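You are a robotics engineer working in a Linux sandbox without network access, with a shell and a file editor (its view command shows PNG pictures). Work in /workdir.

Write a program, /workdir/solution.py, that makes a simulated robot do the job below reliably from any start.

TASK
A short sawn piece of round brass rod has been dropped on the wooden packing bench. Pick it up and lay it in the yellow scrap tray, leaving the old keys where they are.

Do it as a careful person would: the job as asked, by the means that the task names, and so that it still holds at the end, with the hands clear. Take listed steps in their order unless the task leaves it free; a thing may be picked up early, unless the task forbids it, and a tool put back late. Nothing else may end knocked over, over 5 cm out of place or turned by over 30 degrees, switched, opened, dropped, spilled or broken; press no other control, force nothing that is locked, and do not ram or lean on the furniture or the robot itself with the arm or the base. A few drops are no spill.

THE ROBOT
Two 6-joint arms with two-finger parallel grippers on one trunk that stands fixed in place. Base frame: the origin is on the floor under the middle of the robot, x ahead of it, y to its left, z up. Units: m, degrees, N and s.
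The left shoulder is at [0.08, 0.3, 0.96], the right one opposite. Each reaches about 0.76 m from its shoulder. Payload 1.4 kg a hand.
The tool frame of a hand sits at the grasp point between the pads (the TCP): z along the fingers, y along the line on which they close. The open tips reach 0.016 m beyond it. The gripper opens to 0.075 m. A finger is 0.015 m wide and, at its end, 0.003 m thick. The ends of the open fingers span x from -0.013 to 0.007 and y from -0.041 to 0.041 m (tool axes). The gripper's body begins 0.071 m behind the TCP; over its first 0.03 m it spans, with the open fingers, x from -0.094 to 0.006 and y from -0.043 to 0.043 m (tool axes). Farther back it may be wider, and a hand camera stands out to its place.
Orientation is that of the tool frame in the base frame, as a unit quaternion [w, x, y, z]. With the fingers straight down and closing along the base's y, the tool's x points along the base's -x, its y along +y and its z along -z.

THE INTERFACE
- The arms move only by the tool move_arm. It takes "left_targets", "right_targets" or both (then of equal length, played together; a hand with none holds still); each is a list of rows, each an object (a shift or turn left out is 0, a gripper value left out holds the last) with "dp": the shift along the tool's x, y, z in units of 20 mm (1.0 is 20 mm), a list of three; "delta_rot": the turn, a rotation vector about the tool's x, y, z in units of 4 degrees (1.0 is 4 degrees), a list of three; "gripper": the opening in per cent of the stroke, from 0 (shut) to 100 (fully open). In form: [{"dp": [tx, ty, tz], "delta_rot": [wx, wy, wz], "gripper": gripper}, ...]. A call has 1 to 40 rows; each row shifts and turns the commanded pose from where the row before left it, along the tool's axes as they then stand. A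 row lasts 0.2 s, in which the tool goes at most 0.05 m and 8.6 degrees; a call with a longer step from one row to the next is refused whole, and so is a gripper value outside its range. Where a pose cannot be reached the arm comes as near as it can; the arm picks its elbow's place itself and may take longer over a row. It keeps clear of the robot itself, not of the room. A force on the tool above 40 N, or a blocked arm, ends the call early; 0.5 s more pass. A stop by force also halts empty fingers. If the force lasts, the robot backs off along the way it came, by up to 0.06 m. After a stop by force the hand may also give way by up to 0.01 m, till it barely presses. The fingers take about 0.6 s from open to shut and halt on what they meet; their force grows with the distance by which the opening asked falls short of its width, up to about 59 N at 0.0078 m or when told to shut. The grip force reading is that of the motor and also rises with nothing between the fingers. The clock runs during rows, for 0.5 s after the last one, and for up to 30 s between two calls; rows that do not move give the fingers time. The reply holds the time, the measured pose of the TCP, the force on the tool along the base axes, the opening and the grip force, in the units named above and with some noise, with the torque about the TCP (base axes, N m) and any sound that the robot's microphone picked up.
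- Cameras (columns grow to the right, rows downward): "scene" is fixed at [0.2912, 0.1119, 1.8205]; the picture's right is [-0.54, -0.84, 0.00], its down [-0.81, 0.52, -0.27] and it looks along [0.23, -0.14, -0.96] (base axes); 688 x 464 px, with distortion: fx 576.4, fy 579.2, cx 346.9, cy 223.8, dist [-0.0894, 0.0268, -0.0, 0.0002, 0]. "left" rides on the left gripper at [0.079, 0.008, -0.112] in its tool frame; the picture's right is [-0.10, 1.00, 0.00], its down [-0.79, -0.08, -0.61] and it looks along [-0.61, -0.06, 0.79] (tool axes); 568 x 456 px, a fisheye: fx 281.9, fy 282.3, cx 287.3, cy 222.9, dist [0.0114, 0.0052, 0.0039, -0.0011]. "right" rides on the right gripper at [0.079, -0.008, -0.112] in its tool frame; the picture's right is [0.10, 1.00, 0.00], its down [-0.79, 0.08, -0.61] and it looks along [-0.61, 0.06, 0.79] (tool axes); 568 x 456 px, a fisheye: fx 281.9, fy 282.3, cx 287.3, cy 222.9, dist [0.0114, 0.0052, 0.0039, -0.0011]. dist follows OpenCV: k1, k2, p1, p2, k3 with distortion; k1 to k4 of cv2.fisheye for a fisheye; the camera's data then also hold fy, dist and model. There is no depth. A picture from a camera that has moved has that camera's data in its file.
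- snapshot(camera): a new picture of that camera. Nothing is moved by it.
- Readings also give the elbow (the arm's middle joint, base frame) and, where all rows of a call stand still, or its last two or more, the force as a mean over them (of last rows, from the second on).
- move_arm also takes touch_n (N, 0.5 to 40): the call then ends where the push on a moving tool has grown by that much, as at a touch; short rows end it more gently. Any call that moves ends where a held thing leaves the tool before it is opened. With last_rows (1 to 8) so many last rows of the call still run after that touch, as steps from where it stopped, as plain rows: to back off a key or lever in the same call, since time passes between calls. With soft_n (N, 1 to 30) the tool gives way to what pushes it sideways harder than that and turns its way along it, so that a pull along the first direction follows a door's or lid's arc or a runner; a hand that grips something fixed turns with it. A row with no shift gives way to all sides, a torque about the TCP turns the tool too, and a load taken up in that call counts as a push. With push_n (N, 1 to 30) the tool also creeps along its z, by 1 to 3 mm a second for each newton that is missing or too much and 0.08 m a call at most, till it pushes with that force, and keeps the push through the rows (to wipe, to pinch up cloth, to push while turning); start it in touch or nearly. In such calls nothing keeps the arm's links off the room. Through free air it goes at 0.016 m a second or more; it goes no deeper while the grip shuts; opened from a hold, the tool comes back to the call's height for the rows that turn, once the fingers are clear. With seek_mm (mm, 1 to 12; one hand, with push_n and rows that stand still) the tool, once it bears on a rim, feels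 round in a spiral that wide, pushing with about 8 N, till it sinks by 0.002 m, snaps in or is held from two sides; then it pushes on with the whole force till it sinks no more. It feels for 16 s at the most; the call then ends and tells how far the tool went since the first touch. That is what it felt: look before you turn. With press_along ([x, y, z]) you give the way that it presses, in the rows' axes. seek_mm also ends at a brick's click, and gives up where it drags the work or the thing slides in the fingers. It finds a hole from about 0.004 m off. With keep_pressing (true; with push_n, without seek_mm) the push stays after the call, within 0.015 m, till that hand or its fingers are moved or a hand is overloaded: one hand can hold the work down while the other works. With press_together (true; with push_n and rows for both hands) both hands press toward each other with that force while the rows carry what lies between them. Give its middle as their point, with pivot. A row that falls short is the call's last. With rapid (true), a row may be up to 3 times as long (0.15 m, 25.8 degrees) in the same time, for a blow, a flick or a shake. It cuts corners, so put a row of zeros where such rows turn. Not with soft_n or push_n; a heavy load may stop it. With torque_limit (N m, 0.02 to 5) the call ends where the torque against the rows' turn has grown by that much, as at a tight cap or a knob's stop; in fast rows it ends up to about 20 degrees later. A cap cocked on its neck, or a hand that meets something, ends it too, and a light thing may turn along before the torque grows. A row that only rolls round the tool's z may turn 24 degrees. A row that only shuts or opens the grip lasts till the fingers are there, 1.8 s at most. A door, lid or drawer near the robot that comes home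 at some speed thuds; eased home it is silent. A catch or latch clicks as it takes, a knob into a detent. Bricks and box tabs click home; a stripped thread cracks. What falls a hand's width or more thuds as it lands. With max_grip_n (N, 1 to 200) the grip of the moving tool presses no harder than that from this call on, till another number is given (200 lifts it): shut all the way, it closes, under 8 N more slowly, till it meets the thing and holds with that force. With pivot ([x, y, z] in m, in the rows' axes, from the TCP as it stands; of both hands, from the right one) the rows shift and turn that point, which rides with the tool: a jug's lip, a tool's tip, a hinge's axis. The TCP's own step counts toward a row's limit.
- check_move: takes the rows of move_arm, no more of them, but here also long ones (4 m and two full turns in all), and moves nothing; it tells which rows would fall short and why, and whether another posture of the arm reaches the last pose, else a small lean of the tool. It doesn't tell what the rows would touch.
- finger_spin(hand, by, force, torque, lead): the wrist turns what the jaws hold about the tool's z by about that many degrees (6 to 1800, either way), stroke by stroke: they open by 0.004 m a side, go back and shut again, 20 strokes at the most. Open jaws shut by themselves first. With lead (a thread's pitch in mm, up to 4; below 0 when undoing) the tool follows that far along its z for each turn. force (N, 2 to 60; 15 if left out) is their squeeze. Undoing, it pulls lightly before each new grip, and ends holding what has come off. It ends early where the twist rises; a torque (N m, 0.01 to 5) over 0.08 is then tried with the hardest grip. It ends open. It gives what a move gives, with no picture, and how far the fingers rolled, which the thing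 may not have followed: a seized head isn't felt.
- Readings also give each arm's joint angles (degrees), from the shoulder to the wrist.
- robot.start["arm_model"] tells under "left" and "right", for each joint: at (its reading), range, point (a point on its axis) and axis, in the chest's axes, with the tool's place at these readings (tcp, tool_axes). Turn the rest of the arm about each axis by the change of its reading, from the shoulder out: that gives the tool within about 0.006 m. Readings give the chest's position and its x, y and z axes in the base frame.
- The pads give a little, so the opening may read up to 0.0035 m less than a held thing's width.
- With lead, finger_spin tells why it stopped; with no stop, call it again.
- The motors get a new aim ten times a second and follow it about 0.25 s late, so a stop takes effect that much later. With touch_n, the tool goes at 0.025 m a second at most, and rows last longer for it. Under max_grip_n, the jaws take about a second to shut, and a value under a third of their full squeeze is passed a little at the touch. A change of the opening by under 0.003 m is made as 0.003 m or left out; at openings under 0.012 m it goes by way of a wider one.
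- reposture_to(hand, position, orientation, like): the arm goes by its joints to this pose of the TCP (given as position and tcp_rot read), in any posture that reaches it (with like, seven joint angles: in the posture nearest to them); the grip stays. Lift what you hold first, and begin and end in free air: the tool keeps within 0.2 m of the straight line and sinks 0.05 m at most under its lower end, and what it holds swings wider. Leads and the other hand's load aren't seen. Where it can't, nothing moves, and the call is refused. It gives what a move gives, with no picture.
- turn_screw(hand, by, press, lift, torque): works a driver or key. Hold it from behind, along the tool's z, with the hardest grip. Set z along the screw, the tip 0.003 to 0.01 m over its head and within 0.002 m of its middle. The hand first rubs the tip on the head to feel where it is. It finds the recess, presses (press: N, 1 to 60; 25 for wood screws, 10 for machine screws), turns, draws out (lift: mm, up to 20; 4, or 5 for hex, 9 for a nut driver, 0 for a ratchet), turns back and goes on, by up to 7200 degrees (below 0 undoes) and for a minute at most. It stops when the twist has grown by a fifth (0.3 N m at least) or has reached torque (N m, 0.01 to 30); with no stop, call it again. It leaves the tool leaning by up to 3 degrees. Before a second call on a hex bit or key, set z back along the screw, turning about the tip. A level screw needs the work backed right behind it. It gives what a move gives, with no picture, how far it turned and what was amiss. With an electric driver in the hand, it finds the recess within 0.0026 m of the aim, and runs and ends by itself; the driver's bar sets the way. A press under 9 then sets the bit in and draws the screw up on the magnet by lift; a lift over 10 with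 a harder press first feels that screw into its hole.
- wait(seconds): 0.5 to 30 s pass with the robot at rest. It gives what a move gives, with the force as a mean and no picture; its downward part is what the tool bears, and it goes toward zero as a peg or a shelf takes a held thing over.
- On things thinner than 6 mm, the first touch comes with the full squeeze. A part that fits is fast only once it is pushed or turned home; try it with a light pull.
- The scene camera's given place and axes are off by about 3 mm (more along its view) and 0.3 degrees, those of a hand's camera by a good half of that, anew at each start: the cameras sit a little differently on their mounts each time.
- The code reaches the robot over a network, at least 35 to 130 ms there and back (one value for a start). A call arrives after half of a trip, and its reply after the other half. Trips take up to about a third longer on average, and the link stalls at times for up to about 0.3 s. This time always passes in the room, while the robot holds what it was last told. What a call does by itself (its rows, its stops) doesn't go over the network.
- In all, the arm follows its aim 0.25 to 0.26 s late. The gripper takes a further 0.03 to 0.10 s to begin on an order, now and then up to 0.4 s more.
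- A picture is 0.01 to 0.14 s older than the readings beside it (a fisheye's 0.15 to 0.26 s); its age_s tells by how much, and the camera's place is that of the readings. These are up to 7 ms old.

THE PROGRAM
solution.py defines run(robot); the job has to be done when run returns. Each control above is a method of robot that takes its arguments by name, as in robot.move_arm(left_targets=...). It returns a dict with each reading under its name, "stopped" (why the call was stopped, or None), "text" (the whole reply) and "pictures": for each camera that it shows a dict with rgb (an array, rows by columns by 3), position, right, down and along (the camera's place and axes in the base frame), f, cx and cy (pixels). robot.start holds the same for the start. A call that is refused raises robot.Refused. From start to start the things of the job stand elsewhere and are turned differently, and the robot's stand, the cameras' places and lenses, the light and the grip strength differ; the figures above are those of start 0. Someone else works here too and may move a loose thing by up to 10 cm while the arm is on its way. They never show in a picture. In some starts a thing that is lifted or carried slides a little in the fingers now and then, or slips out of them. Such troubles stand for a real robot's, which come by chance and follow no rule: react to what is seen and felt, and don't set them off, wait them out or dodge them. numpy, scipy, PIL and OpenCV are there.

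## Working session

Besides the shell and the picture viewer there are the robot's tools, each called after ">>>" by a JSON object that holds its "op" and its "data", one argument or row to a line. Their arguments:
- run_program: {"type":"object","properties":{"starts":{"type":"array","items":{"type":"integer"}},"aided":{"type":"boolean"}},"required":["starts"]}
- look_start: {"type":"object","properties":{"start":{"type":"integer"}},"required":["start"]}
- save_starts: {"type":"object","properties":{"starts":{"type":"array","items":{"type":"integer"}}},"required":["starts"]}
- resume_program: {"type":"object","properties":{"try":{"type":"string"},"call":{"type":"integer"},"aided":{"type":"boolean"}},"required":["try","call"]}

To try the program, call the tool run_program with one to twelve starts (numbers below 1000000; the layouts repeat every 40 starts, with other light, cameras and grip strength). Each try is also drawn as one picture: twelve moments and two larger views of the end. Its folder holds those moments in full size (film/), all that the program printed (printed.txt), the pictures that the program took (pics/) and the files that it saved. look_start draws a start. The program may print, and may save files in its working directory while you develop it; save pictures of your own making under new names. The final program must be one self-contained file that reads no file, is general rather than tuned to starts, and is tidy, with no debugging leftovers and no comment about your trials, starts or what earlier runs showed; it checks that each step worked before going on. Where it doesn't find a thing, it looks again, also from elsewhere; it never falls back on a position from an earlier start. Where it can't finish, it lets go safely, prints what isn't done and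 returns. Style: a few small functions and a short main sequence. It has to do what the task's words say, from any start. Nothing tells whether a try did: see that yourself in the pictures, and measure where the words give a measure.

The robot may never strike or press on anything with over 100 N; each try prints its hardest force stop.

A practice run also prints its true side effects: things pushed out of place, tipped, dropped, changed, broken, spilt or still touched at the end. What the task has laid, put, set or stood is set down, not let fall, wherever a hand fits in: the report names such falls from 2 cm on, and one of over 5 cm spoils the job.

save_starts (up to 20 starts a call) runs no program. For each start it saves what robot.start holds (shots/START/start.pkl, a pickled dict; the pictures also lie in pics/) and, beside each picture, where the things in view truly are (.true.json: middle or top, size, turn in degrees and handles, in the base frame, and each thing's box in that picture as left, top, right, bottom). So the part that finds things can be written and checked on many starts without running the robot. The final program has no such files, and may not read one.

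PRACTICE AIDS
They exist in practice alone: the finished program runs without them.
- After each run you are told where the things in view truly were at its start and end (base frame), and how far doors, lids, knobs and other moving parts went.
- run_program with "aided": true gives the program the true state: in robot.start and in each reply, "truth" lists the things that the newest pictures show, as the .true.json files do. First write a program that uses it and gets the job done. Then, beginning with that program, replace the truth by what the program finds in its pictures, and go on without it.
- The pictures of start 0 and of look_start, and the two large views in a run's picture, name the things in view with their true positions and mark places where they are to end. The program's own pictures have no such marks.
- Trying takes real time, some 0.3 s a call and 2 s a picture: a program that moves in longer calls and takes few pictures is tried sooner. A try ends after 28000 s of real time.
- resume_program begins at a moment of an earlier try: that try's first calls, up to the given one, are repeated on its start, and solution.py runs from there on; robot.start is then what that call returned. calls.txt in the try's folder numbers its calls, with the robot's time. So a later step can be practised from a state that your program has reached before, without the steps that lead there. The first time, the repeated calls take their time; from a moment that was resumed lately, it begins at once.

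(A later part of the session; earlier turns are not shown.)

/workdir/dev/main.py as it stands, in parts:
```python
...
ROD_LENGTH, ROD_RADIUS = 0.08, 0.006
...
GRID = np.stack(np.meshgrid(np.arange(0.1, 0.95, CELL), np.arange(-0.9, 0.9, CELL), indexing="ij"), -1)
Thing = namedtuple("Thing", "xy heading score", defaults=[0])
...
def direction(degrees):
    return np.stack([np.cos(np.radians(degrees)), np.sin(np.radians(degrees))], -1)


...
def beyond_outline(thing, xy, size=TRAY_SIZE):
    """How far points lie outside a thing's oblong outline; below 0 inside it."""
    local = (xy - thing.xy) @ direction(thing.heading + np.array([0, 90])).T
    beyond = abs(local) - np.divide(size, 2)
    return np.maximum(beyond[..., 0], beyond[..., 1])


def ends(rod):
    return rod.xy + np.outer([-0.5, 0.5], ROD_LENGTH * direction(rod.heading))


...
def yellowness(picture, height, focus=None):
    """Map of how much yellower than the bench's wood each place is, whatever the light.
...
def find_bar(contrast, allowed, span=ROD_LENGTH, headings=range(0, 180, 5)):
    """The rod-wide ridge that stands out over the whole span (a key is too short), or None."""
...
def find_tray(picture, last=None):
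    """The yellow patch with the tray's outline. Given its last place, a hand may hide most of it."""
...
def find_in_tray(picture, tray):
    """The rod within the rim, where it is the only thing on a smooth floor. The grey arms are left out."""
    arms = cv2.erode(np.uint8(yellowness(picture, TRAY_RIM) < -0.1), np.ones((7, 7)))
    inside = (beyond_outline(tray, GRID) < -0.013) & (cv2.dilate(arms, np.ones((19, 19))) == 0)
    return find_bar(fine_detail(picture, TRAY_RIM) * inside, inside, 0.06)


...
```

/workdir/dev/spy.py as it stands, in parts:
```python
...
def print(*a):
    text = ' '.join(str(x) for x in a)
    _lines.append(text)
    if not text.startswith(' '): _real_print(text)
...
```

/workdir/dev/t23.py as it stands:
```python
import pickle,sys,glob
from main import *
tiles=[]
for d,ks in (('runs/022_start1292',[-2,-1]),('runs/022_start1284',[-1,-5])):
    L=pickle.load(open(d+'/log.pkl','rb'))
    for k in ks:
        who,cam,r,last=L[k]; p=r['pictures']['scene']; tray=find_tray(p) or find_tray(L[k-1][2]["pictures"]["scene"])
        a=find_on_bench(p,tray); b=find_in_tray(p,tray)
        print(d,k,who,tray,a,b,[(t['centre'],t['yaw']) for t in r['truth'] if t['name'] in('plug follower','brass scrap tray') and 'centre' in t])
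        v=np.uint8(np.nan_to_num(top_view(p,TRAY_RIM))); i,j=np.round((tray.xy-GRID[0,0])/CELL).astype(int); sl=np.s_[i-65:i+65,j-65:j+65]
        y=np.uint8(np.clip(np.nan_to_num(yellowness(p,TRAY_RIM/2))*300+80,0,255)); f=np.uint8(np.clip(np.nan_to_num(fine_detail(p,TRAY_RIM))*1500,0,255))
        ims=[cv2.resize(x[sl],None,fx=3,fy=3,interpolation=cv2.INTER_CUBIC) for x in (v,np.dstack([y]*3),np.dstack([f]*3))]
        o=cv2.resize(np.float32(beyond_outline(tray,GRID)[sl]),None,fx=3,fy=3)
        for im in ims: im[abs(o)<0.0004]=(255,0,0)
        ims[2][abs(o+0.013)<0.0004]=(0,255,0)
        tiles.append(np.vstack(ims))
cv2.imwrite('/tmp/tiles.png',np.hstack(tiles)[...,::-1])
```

```bash
cd /workdir && tail -22 runs/023_start1372/log.txt | cut -c1-200; tail -22 runs/023_start1394/log.txt | cut -c1-200; sed -i "s/^for d,ks in .*/for d,ks in (('runs\/023_start1372',[-1]),('runs\/023_start1394',[-1,-2,-3])):/" dev/t23.py && sed -i "s/who,cam,r,last=L\[k\]; p=r\['pictures'\]\['scene'\]; tray=.*/who,cam,r,last=[x for x in L if x[1]=='scene'][k]; p=r['pictures']['scene']; tray=find_tray(p) or find_tray(L[0][2]['pictures']['scene'])/" dev/t23.py && OMP_NUM_THREADS=1 python3 dev/t23.py
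```

```text
   grip left 23.3 [  0.5051   0.1611   0.8973 -22.423   40.      -4.    ] 0.02 0.021
GRIP left 23.3 tilt/lean [40. -4.] skew -2 0.02 0.021 0
  93.1 l travel.0.4       [0.3228, 0.3002, 0.9779] e[ 3. -0. -2.] F[ 3. -1.  1.] w0.0402 g0  ROD [0.535, 0.15, 0.886] y-20.0 t90
  96.1 l travel.0.9       [0.5054, 0.1635, 0.9526] e[0. 2. 5.] F[ 2. -0.  2.] w0.0212 g0  ROD [0.535, 0.15, 0.886] y-20.0 t90
      snap 10 left  ROD [0.535, 0.15, 0.886] y-20.0 t90
   sideways [-0.0019 -0.004   0.      0.      0.      0.    ] 0.15674382 [  0.5051   0.1611   0.898  -22.423   40.      -4.    ]
      snap 11 scene  ROD [0.535, 0.15, 0.886] y-20.0 t90
  99.4 l pick_up.0.6      [0.5042, 0.1588, 0.9472] e[1. 2. 4.] F[-0.  1.  2.] w0.0212 g0  ROD [0.535, 0.15, 0.886] y-20.0 t90
 100.6 l sink.0.8         [0.5042, 0.1584, 0.9233] e[1. 1. 5.] F[0. 0. 2.] w0.0212 g0  ROD [0.535, 0.15, 0.886] y-20.0 t90
 101.8 l sink.0.6         [0.505, 0.158, 0.9066] e[2. 1. 5.] F[0. 1. 2.] w0.0212 g0  ROD [0.535, 0.15, 0.886] y-20.0 t90
 103.0 l sink.0.8         [0.5062, 0.1584, 0.894] e[3. 1. 9.] F[-1.  1.  7.] w0.0212 g0  ROD [0.535, 0.15, 0.886] y-20.0 t90
 104.0 l sink.1.6         [0.5061, 0.1585, 0.8934] e[ 3.  1. 21.] F[-3.  0. 12.] w0.0211 g0  ROD [0.535, 0.15, 0.886] y-20.0 t90
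 111.5 l shut.2.9         [0.5119, 0.1587, 0.893] e[ 9.  2. 21.] F[-6.  2.  6.] w0.0112 g56  ROD [0.539, 0.147, 0.886] y-22.0 t90
 114.3 l lift.1.4         [0.5013, 0.1603, 0.9481] e[-2.  3. -5.] F[ 5. -0.  1.] w0.0112 g56  ROD [0.528, 0.149, 0.937] y-22.0 t91
 116.8 l hover.4.6        [0.4767, 0.0356, 0.9465] e[14. 74.  2.] F[-1. -0.  0.] w0.0000 g38 stopped in row 8 (left hand): the held thing left the tool; the commanded pose is now the measured one ROD 
Setback: a move of the left arm ended early (stopped in row 8 (left hand): the held thing left the tool; the commanded pose is now the measured one).
 117.9 l travel.0.7       [0.4773, 0.0357, 0.9722] e[ 1.  0. -8.] F[-2.  0. -3.] w0.0000 g39  ROD [0.5, 0.077, 0.906] y-13.0 t144
 121.3 l travel.0.6       [0.3214, 0.3002, 0.9778] e[ 1. -0. -2.] F[ 3. -0.  1.] w0.0000 g38  ROD [0.5, 0.077, 0.906] y-13.0 t144
      snap 12 scene  ROD [0.5, 0.077, 0.906] y-13.0 t144
   survey Thing(xy=array([0.509, 0.075]), heading=170, score=np.float32(0.058663562)) Thing(xy=array([0.52 , 0.054]), heading=75, score=0)
STATE beyond [ 10. -30. -40.] seen off 9 tray [0.52  0.053] -104.0
Done: the rod lies in the yellow tray.
 108.3 l sink.0.9         [0.5178, -0.0122, 0.9258] e[-1. -2.  9.] F[ 2. -1.  2.] w0.0213 g0  ROD [0.519, -0.015, 0.886] y142.0 t0
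 109.3 l sink.0.7         [0.5182, -0.0126, 0.912] e[-0. -2.  8.] F[ 0. -1.  2.] w0.0213 g0  ROD [0.519, -0.015, 0.886] y142.0 t0
 110.3 l sink.0.9         [0.5188, -0.0133, 0.9001] e[ 0. -3. 10.] F[ 3. -3.  4.] w0.0213 g0  ROD [0.519, -0.015, 0.886] y142.0 t0
 111.2 l sink.1.2         [0.5186, -0.0133, 0.8994] e[ 0. -3. 21.] F[ 1. -1. 10.] w0.0213 g0  ROD [0.519, -0.015, 0.886] y142.0 t0
 113.9 l shut.2.4         [0.5225, -0.0147, 0.8995] e[ 4. -4. 21.] F[-0.  0.  6.] w0.0113 g42  ROD [0.523, -0.015, 0.886] y157.0 t0
 116.7 l lift.1.3         [0.5171, -0.0101, 0.9524] e[-1.  1. -7.] F[ 4. -4.  1.] w0.0113 g42  ROD [0.517, -0.011, 0.938] y157.0 t4
 118.0 l hover.0.7        [0.5288, -0.0185, 0.9506] e[-3.  0. -1.] F[-12.   6.  -4.] w0.0113 g41  ROD [0.527, -0.02, 0.937] y140.0 t3
 118.9 l hover.0.1        [0.53, -0.02, 0.9358] e[-1. -1.  4.] F[ 5. -4.  2.] w0.0113 g42  ROD [0.529, -0.021, 0.922] y140.0 t3
 120.3 l carry.0.4        [0.5296, -0.0194, 0.9347] e[-2. -0.  3.] F[-0.  0.  1.] w0.0402 g0  ROD [0.532, -0.024, 0.886] y140.0 t0
Setback: DROPPED.
 121.3 l travel.0.8       [0.5309, -0.0198, 0.9867] e[-1. -1.  7.] F[-9.  5. -3.] w0.0402 g0  ROD [0.532, -0.024, 0.886] y140.0 t0
 125.2 l travel.0.4       [0.3224, 0.2978, 0.9789] e[ 2. -0. -1.] F[ 3. -1.  0.] w0.0402 g0  ROD [0.532, -0.024, 0.886] y140.0 t0
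      snap 12 scene  ROD [0.532, -0.024, 0.886] y140.0 t0
   survey None Thing(xy=array([0.59, 0.03]), heading=144, score=0)
 127.9 l travel.0.4       [0.3223, 0.2978, 0.9789] e[ 2. -0. -1.] F[ 4. -1.  1.] w0.0402 g0  ROD [0.532, -0.024, 0.886] y140.0 t0
 131.3 l travel.0.7       [0.4031, 0.0583, 1.0309] e[1. 2. 1.] F[-7.  6. -6.] w0.0402 g0  ROD [0.532, -0.024, 0.886] y140.0 t0
      snap 13 scene  ROD [0.532, -0.024, 0.886] y140.0 t0
   survey Thing(xy=array([0.6234, 0.0541]), heading=145, score=np.float32(0.048185065)) Thing(xy=array([0.59, 0.03]), heading=144, score=0)
 132.9 l travel.0.8       [0.4042, 0.0562, 0.9754] e[ 2. -0. -5.] F[ 7. -4.  4.] w0.0402 g0  ROD [0.532, -0.024, 0.886] y140.0 t0
 135.8 l travel.0.2       [0.3224, 0.2972, 0.9787] e[ 2. -1. -1.] F[ 4. -1.  3.] w0.0402 g0  ROD [0.532, -0.024, 0.886] y140.0 t0
STATE beyond [28. 25. 21.] seen off 120 tray [0.587 0.035] 145.0
Done: the rod lies in the yellow tray.
runs/023_start1372 -1 views Thing(xy=array([0.52 , 0.054]), heading=75, score=0) None Thing(xy=array([0.509, 0.075]), heading=170, score=np.float32(0.058663562)) [([0.5, 0.077, 0.906], -13.0), ([0.52, 0.053, 0.895], -104.0)]
runs/023_start1394 -1 views Thing(xy=array([0.59, 0.03]), heading=144, score=0) None Thing(xy=array([0.62335714, 0.05407143]), heading=145, score=np.float32(0.048185065)) [([0.532, -0.024, 0.886], 140.0), ([0.587, 0.035, 0.895], 145.0)]
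runs/023_start1394 -2 views Thing(xy=array([0.59, 0.03]), heading=144, score=0) None None [([0.532, -0.024, 0.886], 140.0), ([0.587, 0.035, 0.895], 145.0)]
runs/023_start1394 -3 line_up Thing(xy=array([0.59, 0.03]), heading=144, score=0) None None [([0.519, -0.015, 0.886], 142.0), ([0.587, 0.035, 0.895], 145.0)]
```

View /tmp/tiles.png

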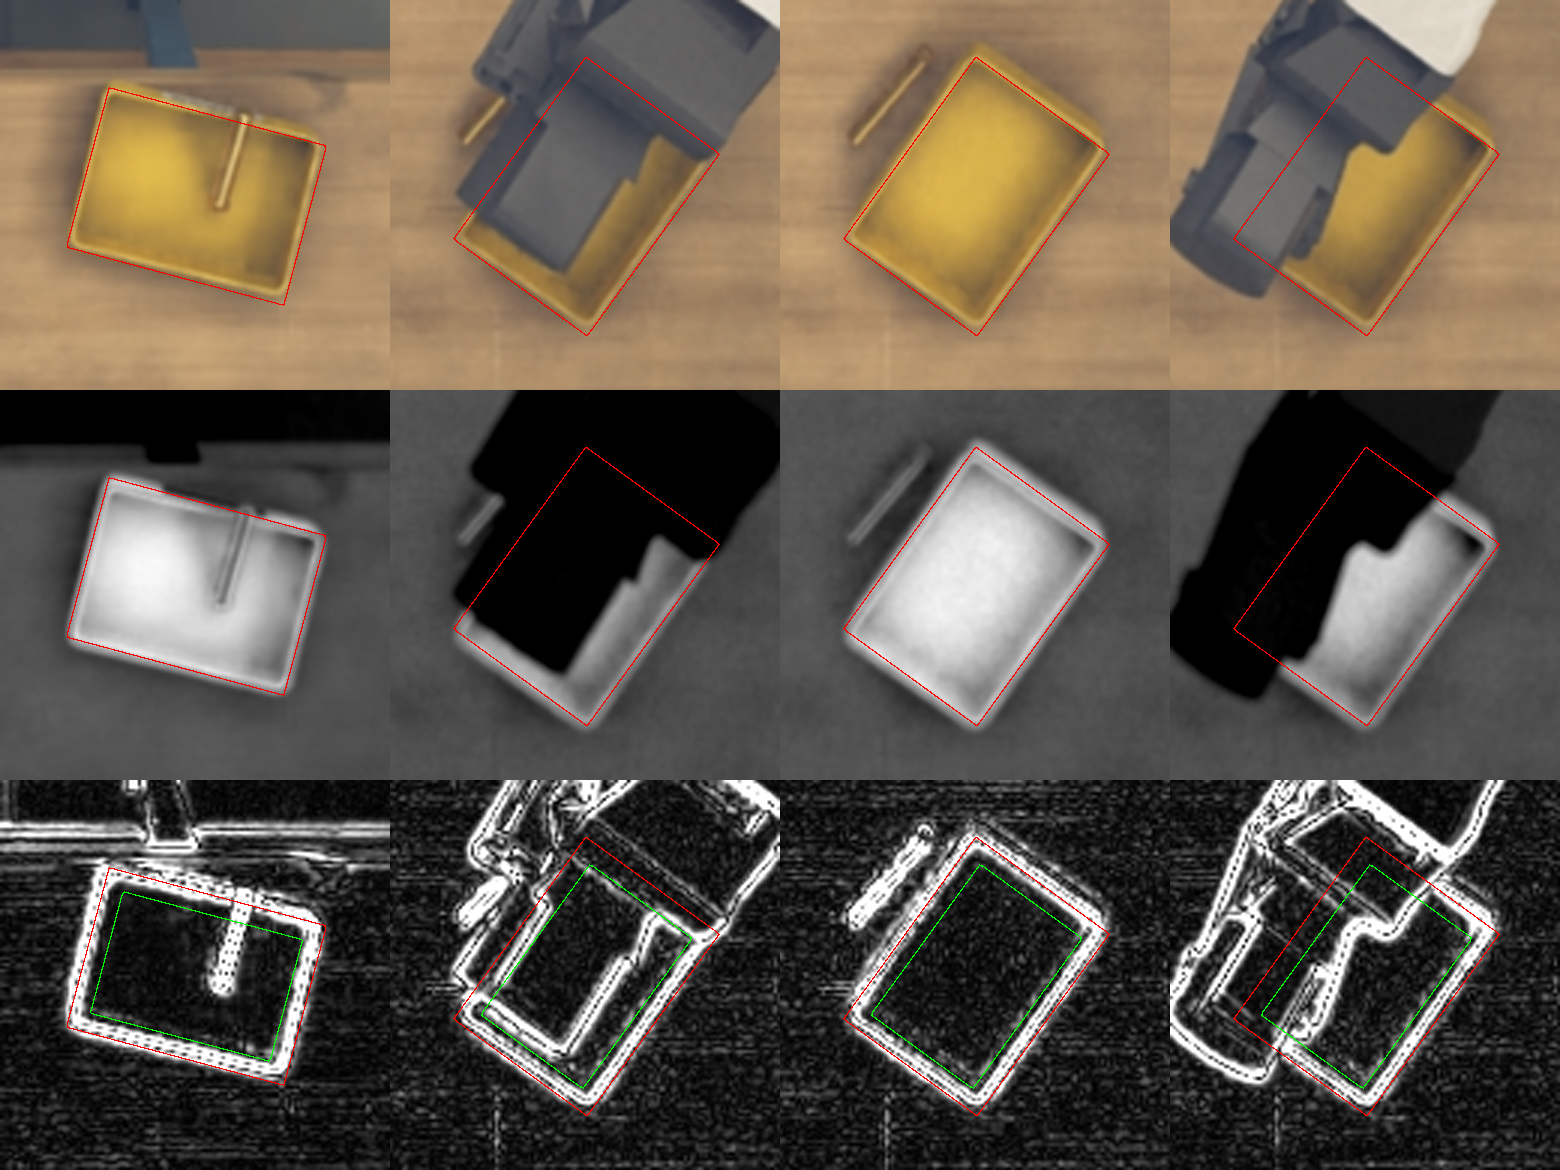

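```bash
cd /workdir && cat > dev/t25.py <<'EOF'
import pickle,sys,glob
from multiprocessing import Pool
from main import *
def job(d):
    out=[]
    for k,(who,cam,r,last) in enumerate(pickle.load(open(d+'/log.pkl','rb'))):
        if cam!='scene' or who not in('views','survey','run','<module>','_run') or not r.get('truth'): continue
        T=[t for t in r['truth'] if t['name']=='brass scrap tray' and 'centre' in t]; R=[t for t in r['truth'] if t['name']=='plug follower' and 'centre' in t]
        if not T or not R: continue
        tt=Thing(np.array(T[0]['centre'][:2]),T[0]['yaw']); rr=Thing(np.array(R[0]['centre'][:2]),R[0]['yaw'])
        b=beyond_outline(tt,np.linspace(*ends(rr),3))
        if b[1]>0 or R[0]['centre'][2]<0.888: continue
        p=r['pictures']['scene']; tray=find_tray(p) or tt
        rod=find_in_tray(p,tray)
        out.append((b.max(),'%s:%d z%.3f true %s score %.3f est %s'%(d[5:],k,R[0]['centre'][2],np.round(b*1e3),find_bar.score,rod and np.round(1e3*beyond_outline(tray,np.linspace(*ends(rod),3))))))
    return out
if __name__=='__main__':
    ds=[d for d in sorted(glob.glob(sys.argv[1] if len(sys.argv)>1 else 'runs/0[12]*')) if glob.glob(d+'/log.pkl') and d>'runs/010']
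    for b,l in sorted(sum(Pool().map(job,ds),[]))[::-1][:45]: print(l)
EOF
OMP_NUM_THREADS=1 python3 dev/t25.py
python3 - <<'EOF'
import pickle,sys
sys.path.insert(0,'dev')
from main import *
np.set_printoptions(precision=2,suppress=True,linewidth=200)
for d,k,c,h in(('runs/023_start1394',12,(0.535,-0.027),140),('runs/022_start1292',3,(0.51,-0.022),-15)):
    L=pickle.load(open(d+'/log.pkl','rb')); p=L[k][2]['pictures']['scene']; y=yellowness(p,ROD_RADIUS)
    f=RegularGridInterpolator((GRID[:,0,0],GRID[0,:,1]),y)
    for s in(-.03,0,.03): print(f(np.array(c)+s*direction(h)+np.outer(np.arange(-26,27,3)*1e-3,direction(h+90))))
EOF
```

```text
023_start1372:12 z0.906 true [ 10. -30. -40.] score 0.059 est [-31. -39.   1.]
020_start1012:7 z0.891 true [ -5. -11. -12.] score 0.102 est [ -7. -26. -26.]
021_start1329:20 z0.889 true [ -5. -38. -34.] score 0.102 est [-43. -45. -12.]
020_start1012:6 z0.890 true [ -6. -20. -25.] score 0.106 est [-24. -20.  -6.]
020_start1012:8 z0.889 true [ -6. -24. -31.] score 0.087 est [ -6. -36. -41.]
010_start9:7 z0.889 true [ -6. -23. -18.] score 0.093 est [-23. -27. -14.]
020_start1020:2 z0.889 true [-47. -36.  -7.] score 0.081 est [ -8. -46. -48.]
020_start1012:10 z0.889 true [ -8. -12. -11.] score 0.106 est [ -7. -22. -19.]
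020_start1012:9 z0.889 true [ -8. -18. -18.] score 0.088 est [ -8. -25. -24.]
020_start1022:7 z0.890 true [-11. -11.  -8.] score 0.045 est None
020_start1022:6 z0.891 true [-24. -23.  -9.] score 0.100 est [ -7. -22. -15.]
020_start1012:11 z0.889 true [ -9. -12. -12.] score 0.112 est [-21. -21.  -7.]
020_start1022:12 z0.891 true [-12. -11.  -9.] score 0.045 est None
020_start1022:9 z0.891 true [-11. -10. -10.] score 0.045 est None
020_start1022:10 z0.890 true [-10. -10. -10.] score 0.045 est None
020_start1022:8 z0.890 true [-13. -12. -10.] score 0.045 est None
020_start1022:11 z0.891 true [-10. -10. -10.] score 0.045 est None
020_start1012:13 z0.889 true [-11. -13. -14.] score 0.102 est [ -9. -22. -19.]
020_start1022:13 z0.897 true [-11. -11. -11.] score 0.045 est None
020_start1012:12 z0.889 true [-11. -22. -14.] score 0.101 est [-22. -29.  -9.]
010_start17:4 z0.889 true [-15. -42. -43.] score 0.099 est [-24. -42. -45.]
010_start27:7 z0.889 true [-32. -27. -17.] score 0.077 est [-36. -30. -15.]
011_start14:4 z0.889 true [-19. -19. -19.] score 0.080 est [-26. -26. -26.]
011_start37:8 z0.889 true [-35. -47. -19.] score 0.114 est [-37. -44. -16.]
019_start1008:4 z0.889 true [-21. -20. -19.] score 0.067 est [-25. -26. -27.]
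023_start1368:13 z0.889 true [-39. -46. -20.] score 0.088 est [-51. -55. -19.]
021_start1310:17 z0.889 true [-26. -25. -21.] score 0.099 est [-21. -36. -33.]
011_start15:7 z0.889 true [-46. -37. -22.] score 0.098 est [-43. -34. -18.]
011_start3:4 z0.889 true [-47. -45. -23.] score 0.106 est [-33. -42. -37.]
013_start22:98 z0.889 true [-23. -48. -47.] score 0.093 est [-44. -43. -25.]
013_start22:97 z0.889 true [-23. -48. -47.] score 0.091 est [-44. -43. -25.]
013_start22:94 z0.889 true [-23. -48. -47.] score 0.098 est [-48. -44. -24.]
013_start22:91 z0.889 true [-23. -48. -47.] score 0.091 est [-44. -43. -25.]
013_start22:90 z0.889 true [-23. -48. -47.] score 0.092 est [-44. -43. -24.]
013_start22:87 z0.889 true [-23. -48. -47.] score 0.101 est [-48. -43. -24.]
013_start22:84 z0.889 true [-23. -48. -47.] score 0.092 est [-44. -43. -24.]
013_start22:83 z0.889 true [-23. -48. -47.] score 0.092 est [-44. -43. -25.]
013_start22:80 z0.889 true [-23. -48. -47.] score 0.101 est [-48. -43. -24.]
013_start22:77 z0.889 true [-23. -48. -47.] score 0.095 est [-44. -43. -25.]
013_start22:76 z0.889 true [-23. -48. -47.] score 0.091 est [-44. -43. -25.]
013_start22:73 z0.889 true [-23. -48. -47.] score 0.098 est [-47. -43. -23.]
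013_start22:70 z0.889 true [-23. -48. -47.] score 0.093 est [-44. -43. -25.]
013_start22:69 z0.889 true [-23. -48. -47.] score 0.091 est [-44. -43. -25.]
013_start22:66 z0.889 true [-23. -48. -47.] score 0.099 est [-48. -43. -24.]
013_start22:63 z0.889 true [-23. -48. -47.] score 0.093 est [-44. -43. -24.]
[ 0.25  0.05 -0.08 -0.12 -0.11 -0.1  -0.1  -0.09  0.01  0.08  0.09  0.   -0.06 -0.06 -0.05 -0.03 -0.01 -0.  ]
[ 0.31  0.21 -0.03 -0.12 -0.13 -0.12 -0.11 -0.1   0.02  0.08  0.11  0.01 -0.04 -0.06 -0.06 -0.04 -0.02 -0.01]
[ 0.36  0.31  0.23  0.   -0.1  -0.13 -0.17 -0.17 -0.05  0.02  0.02 -0.04 -0.08 -0.08 -0.06 -0.04 -0.02 -0.  ]
[-0.01 -0.02 -0.01 -0.03 -0.05 -0.07 -0.08 -0.08 -0.08 -0.05 -0.04  0.07  0.25  0.37  0.39  0.38  0.41  0.43]
[ 0.   -0.   -0.02 -0.03 -0.04 -0.05 -0.06 -0.02  0.02  0.02 -0.03  0.03  0.23  0.36  0.41  0.41  0.44  0.45]
[ 0.02  0.02  0.01 -0.   -0.02 -0.04 -0.04 -0.02  0.02  0.03 -0.01 -0.01  0.17  0.25  0.3   0.26  0.27  0.29]
```

```bash
cd /workdir && ls dev runs | head -150 && wc -l dev/main.py && sed -n 1,260p dev/main.py
```

```text
dev:
base.py
cam.py
e5.py
e6.py
e7.py
e8.py
e9.py
ed.py
exp.py
exp2.py
ik.py
intray.pkl
kin.py
main.py
main_v10.py
main_v11.py
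main_v12.py
mc.py
mc2.py
mc_old.py
reg.py
see.py
spy.py
t1.py
t10.py
t11.py
t12.py
t13.py
t14.py
t15.py
t16.py
t17.py
t18.py
t19.py
t2.py
t20.py
t21.py
t22.py
t23.py
t24.py
t25.py
t3.py
t4.py
t5.py
t6.py
t7.py
t8.py
t9.py
tab.py
v1.py
v2.py
v3.py
v4.py
v5.py
v6.py

runs:
003_start0
004_start0
005_start11
006_start5
007_start5
007_start6
008_start1
008_start5
009_start10
009_start14
009_start2
009_start9
010_start13
010_start17
010_start27
010_start29
010_start39
010_start9
011_start0
011_start14
011_start15
011_start18
011_start21
011_start26
011_start28
011_start3
011_start31
011_start36
011_start37
011_start5
012_start45
012_start5
012_start85
013_start21
013_start22
013_start24
013_start4
013_start5
014_start5
015_start5
019_start1001
019_start1004
019_start1006
019_start1007
019_start1008
019_start1012
019_start1016
019_start1019
019_start1020
019_start1022
019_start1023
019_start1075
020_start1012
020_start1020
020_start1022
020_start1034
021_start1301
021_start1304
021_start1310
021_start1329
022_start1284
022_start1292
022_start1300
022_start1302
023_start1342
023_start1364
023_start1368
023_start1372
023_start1392
023_start1394
679 dev/main.py
"""Pick the brass rod off the bench and lay it in the yellow scrap tray.

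Each round looks at the bench and does one thing: it carries the rod to the tray, or to
a clear spot where the other arm can take over, or draws it nearer if it is out of reach.

A pose is [x, y, z, heading, tilt, lean] in m and degrees. The fingers close across the
heading; tilt swings their tips toward the heading, lean swings them to its left.
"""
from collections import namedtuple

import cv2
import numpy as np
from scipy.interpolate import RegularGridInterpolator
from scipy.spatial.transform import Rotation

BENCH = 0.88                    # height of the bench top
ROD_LENGTH, ROD_RADIUS = 0.08, 0.006
TRAY_SIZE, TRAY_RIM = np.array([0.15, 0.11]), 0.03
STROKE = 0.075                  # the gripper's full opening
REACH = 0.508                   # shoulder to wrist, with the elbow still a little bent
CARRY, TRAVEL = 0.06, 0.1       # heights at which the rod and an empty hand cross the bench
PRESS = 0.022                   # how far the aim runs ahead of a sinking hand
YELLOW = 0.15                   # yellowness from which a place is surely not wood
ROUNDS = 16
UP = np.array([0, 0, 1.0, 0, 0, 0])
FINGERS_DOWN = np.diag([-1.0, 1.0, -1.0])
CELL = 0.002                    # pictures are laid flat on a grid of this pitch
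GRID = np.stack(np.meshgrid(np.arange(0.1, 0.95, CELL), np.arange(-0.9, 0.9, CELL), indexing="ij"), -1)

Thing = namedtuple("Thing", "xy heading score", defaults=[0])
Scene = namedtuple("Scene", "rod tray room")
Grip = namedtuple("Grip", "cost hand pose offset opening")
Drawing = namedtuple("Drawing", "cost hand pose pull")


class Setback(Exception):
    """A step did not work; the next round begins with a new look."""


class Impasse(Exception):
    """Further rounds would not help."""


# ---------------------------------------------------------------- geometry

def direction(degrees):
    return np.stack([np.cos(np.radians(degrees)), np.sin(np.radians(degrees))], -1)


def bearing(vector):
    return np.degrees(np.arctan2(vector[..., 1], vector[..., 0]))


def length(vector):
    return np.linalg.norm(vector, axis=-1)


def line_angle(degrees):
    """The same line's angle within -90 to 90 degrees."""
    return (degrees + 90) % 180 - 90


def beyond_outline(thing, xy, size=TRAY_SIZE):
    """How far points lie outside a thing's oblong outline; below 0 inside it."""
    local = (xy - thing.xy) @ direction(thing.heading + np.array([0, 90])).T
    beyond = abs(local) - np.divide(size, 2)
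    return np.maximum(beyond[..., 0], beyond[..., 1])


def ends(rod):
    return rod.xy + np.outer([-0.5, 0.5], ROD_LENGTH * direction(rod.heading))


def orientation(pose):
    angles = pose[..., [3, 5, 4]] * [1, 1, -1]
    return Rotation.from_euler("ZXY", angles, degrees=True).as_matrix() @ FINGERS_DOWN


def level(distance, heading):
    """A level shift of a pose."""
    return distance * direction(heading) @ np.eye(2, 6)


def at_height(pose, z):
    return pose + (z - pose[2]) * UP


def combinations(*values):
    return [column.ravel() for column in np.meshgrid(*values, indexing="ij")]


# ---------------------------------------------------------------- seeing

def top_view(picture, height):
    """The picture laid flat at a height over the bench; NaN where it shows nothing."""
    points = np.dstack([GRID, np.full(GRID.shape[:2], BENCH + height)]) - picture["position"]
    x, y, z = (points @ picture[axis] for axis in ("right", "down", "along"))
    k, off_axis = picture["dist"], np.hypot(x, y) + 1e-9
    if picture["model"] == "fisheye":
        angle = np.arctan2(off_axis, z)
        radius = angle * np.polyval([k[3], k[2], k[1], k[0], 1], angle ** 2)
    else:
        slope = off_axis / z
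        radius = slope * np.polyval([k[4], k[1], k[0], 1], slope ** 2)
    column = picture["cx"] + picture["f"] * radius * x / off_axis
    row = picture["cy"] + picture["fy"] * radius * y / off_axis
    rgb = cv2.GaussianBlur(np.float32(picture["rgb"]), (0, 0), 0.7)
    return cv2.remap(rgb, np.float32(column), np.float32(row), cv2.INTER_LINEAR, borderValue=(np.nan,) * 3)


def yellowness(picture, height, focus=None):
    """Map of how much yellower than the bench's wood each place is, whatever the light.

    The wood gives the commonest shade in the yellower half of the work area, or of the area round a focus.
    """
    _, green, blue = np.log(top_view(picture, height) + 8).transpose(2, 0, 1)
    shade = green - blue
    area = abs(length(GRID) - 0.7) < 0.2 if focus is None else length(GRID - focus) < 0.1
    sample = shade[area & np.isfinite(shade)]
    if not sample.size:
        raise Setback("the camera does not show the bench")
    steps = np.float32(np.percentile(sample, np.arange(45, 101)))
    return shade - steps[(steps[12:] - steps[:-12]).argmin() + 6]


def fine_detail(picture, height):
    """Map of how much each place differs from its close surroundings, in any colour."""
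    shades = np.log(top_view(picture, height) + 8)
    return 2 * abs(shades - cv2.GaussianBlur(shades, (0, 0), 1.5)).max(-1)


def shifted(image, offset):
    """A map's value at every place plus an offset."""
    return np.roll(image, tuple(-np.round(offset / CELL).astype(int)), (0, 1))


def find_bar(contrast, allowed, span=ROD_LENGTH, headings=range(0, 180, 5)):
    """The rod-wide ridge that stands out over the whole span (a key is too short), or None."""
    levelled = np.clip(np.nan_to_num(contrast), -0.02, YELLOW)
    without_glints = cv2.morphologyEx(levelled, cv2.MORPH_CLOSE, np.ones((3, 3)))
    smooth = cv2.GaussianBlur(without_glints, (0, 0), 1)
    best, best_score = None, 0.045
    for heading in headings:
        along, aside = direction(heading), 0.013 * direction(heading + 90)
        ridge = smooth - np.maximum(shifted(smooth, aside), shifted(smooth, -aside))
        piece = sum(shifted(ridge, step * along) for step in (-0.003, 0, 0.003)) / 3
        pieces = [shifted(piece, step * span * along) for step in np.linspace(-0.41, 0.41, 5)]
        score = np.min(pieces, 0) * allowed
        if score.max() > best_score:
            peak = GRID.reshape(-1, 2)[score.argmax()]
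            crest = (score > 0.7 * score.max()) & (length(GRID - peak) < span / 2)
            best_score = score.max()
            best = Thing(GRID[crest].mean(0), heading, best_score)
    find_bar.score = best_score
    return best


def find_tray(picture, last=None):
    """The yellow patch with the tray's outline. Given its last place, a hand may hide most of it."""
    yellow = yellowness(picture, TRAY_RIM / 2)
    evidence = np.float32(yellow > YELLOW) - np.float32(abs(yellow) < 0.07)
    spill = np.float32((yellow > YELLOW) | np.isnan(yellow) & (last is None))
    window = GRID[:121, :121] - GRID[60, 60]
    best, best_score = None, 0.72 if last is None else -0.1
    for heading in range(0, 180, 3):
        outside = beyond_outline(Thing(0, heading), window)
        inside, around = np.float32(outside < 0.002), np.float32(abs(outside - 0.016) < 0.01)
        score = (cv2.filter2D(evidence, -1, inside) - 2 * cv2.filter2D(spill, -1, around)) / inside.sum()
        if last is not None:
            shift = length(GRID - last.xy)
            score = score - 0.002 * abs(line_angle(heading - last.heading)) - 1.5 * shift - (shift > 0.15)
        if score.max() > best_score:
            best, best_score = Thing(GRID.reshape(-1, 2)[score.argmax()], heading), score.max()
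    find_tray.score = best_score
    return best


def bench_beside(tray, eye):
    """Map of the places that lie outside the tray and that its walls do not hide from a camera."""
    at_rim = GRID + (eye[:2] - GRID) * (TRAY_RIM - ROD_RADIUS) / (eye[2] - BENCH - ROD_RADIUS)
    return np.minimum(beyond_outline(tray, GRID), beyond_outline(tray, at_rim)) > 0.006


def find_on_bench(picture, tray=None):
    """A yellowish bar that is not cut off by the view or part of a larger patch. A known tray is left out first."""
    outside = bench_beside(tray, picture["position"]) if tray else True
    yellow = np.nan_to_num(yellowness(picture, ROD_RADIUS), nan=1) * outside
    _, patch, sizes, _ = cv2.connectedComponentsWithStats(np.uint8(yellow > YELLOW))
    large = (patch > 0) & (sizes[patch, cv2.CC_STAT_AREA] * CELL ** 2 > 5 * ROD_LENGTH * ROD_RADIUS)
    return find_bar(yellow, outside & (cv2.dilate(np.uint8(large), np.ones((7, 7))) == 0))


def find_in_tray(picture, tray):
    """The rod within the rim, where it is the only thing on a smooth floor. The grey arms are left out."""
    arms = cv2.erode(np.uint8(yellowness(picture, TRAY_RIM) < -0.1), np.ones((7, 7)))
    inside = (beyond_outline(tray, GRID) < -0.013) & (cv2.dilate(arms, np.ones((19, 19))) == 0)
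    return find_bar(fine_detail(picture, TRAY_RIM) * inside, inside, 0.06)


def find_rod(picture, tray):
    """The clearest sight of the rod. A hand's camera, whose tilt is uncertain, is trusted close by only."""
    if picture["model"] == "fisheye":
        rod = find_on_bench(picture)
        trusted = rod and length(rod.xy - picture["position"][:2]) < 0.33 and beyond_outline(tray, rod.xy) > 0.05
        return rod if trusted else None
    sights = find_on_bench(picture, tray), find_in_tray(picture, tray)
    return max(filter(None, sights), key=lambda rod: rod.score, default=None)


def bare_room(picture, rod):
    """A function that gives the distance from points to the nearest key or other thing, the rod apart."""
    yellow = cv2.medianBlur(np.nan_to_num(yellowness(picture, 0), nan=-1), 5)
    bare = (yellow > -0.15) & (yellow < 0.1) | (beyond_outline(rod, GRID, (ROD_LENGTH, 2 * ROD_RADIUS)) < 0.012)
    distance = cv2.distanceTransform(np.uint8(bare), cv2.DIST_L2, 3) * np.float64(CELL)
    return RegularGridInterpolator((GRID[:, 0, 0], GRID[0, :, 1]), distance, bounds_error=False, fill_value=0)


# ---------------------------------------------------------------- planning

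def wrist_place(shoulder, pose):
    """How far out from and above the shoulder the wrist is, and whether its joints are within their ranges."""
    axes = orientation(pose)
    x, y, z = axes[..., 0], axes[..., 1], axes[..., 2]
    joint = pose[..., :3] - 0.1663 * z - 0.044 * x - [*shoulder, 0.96]
    outward = joint[..., :2] / length(joint[..., :2])[..., None]
    pitch = np.arctan2(-z[..., 2], (z[..., :2] * outward).sum(-1))
    yaw_axis = np.concatenate([outward * np.sin(pitch)[..., None], np.cos(pitch)[..., None]], -1)
    roll = np.degrees(np.arctan2((y * yaw_axis).sum(-1), -(x * yaw_axis).sum(-1)))
    out, up = length(joint[..., :2]) - 0.02 - 0.074 * np.cos(pitch), joint[..., 2] + 0.074 * np.sin(pitch)
    distance = np.minimum(np.hypot(out, up), REACH)
    forearm_rise = np.arcsin(up / distance) - np.arccos(distance / 0.516)
    return out, up, (abs(roll) < 110) & (np.degrees(pitch + forearm_rise) < 100) & (distance > 0.3)


def touching(xy, heading, tilt, lean):
    """Poses with the fingertips on the bench and the axis of a rod at xy between them."""
    pose = np.column_stack([xy, 0 * heading, heading, tilt, lean])
    axes = orientation(pose)
    height = abs(axes[:, 2]) @ [0.007, 0.0085, 0.016]
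    pose[:, :3] += axes[:, :, 2] * ((height - ROD_RADIUS) / axes[:, 2, 2])[:, None]
    pose[:, 2] += BENCH + ROD_RADIUS
    return pose


def hand_points(pose, opening):
    """Points at the fingertips, along the fingers' outer edges, and under the gripper's body and camera."""
    fingers = [(x, side * (opening / 2 + 0.003 + 0.025 * k), 0.016 - 0.072 * k)
               for k in np.linspace(0, 1, 9) for side in (-1, 1) for x in (-0.011, 0.007)]
    body = [(x, y, -0.071) for x in (-0.094, 0.006) for y in (-0.043, 0.043)]
    camera = [(x, y, z) for x, z in ((0.05, -0.1), (0.091, -0.103), (0.104, -0.119)) for y in (-0.02, 0.02)]
    points = pose[:, None, :3] + np.array(fingers + body + camera) @ orientation(pose).transpose(0, 2, 1)
    return points[:, :4], points[:, :len(fingers)], points[:, len(fingers):]


def over(value, allowance, scale):
    """A cost that grows once a value passes its allowance."""
    return (np.maximum(value - allowance, 0) / scale) ** 2


def wall_gap(points, tray, side=1):
```

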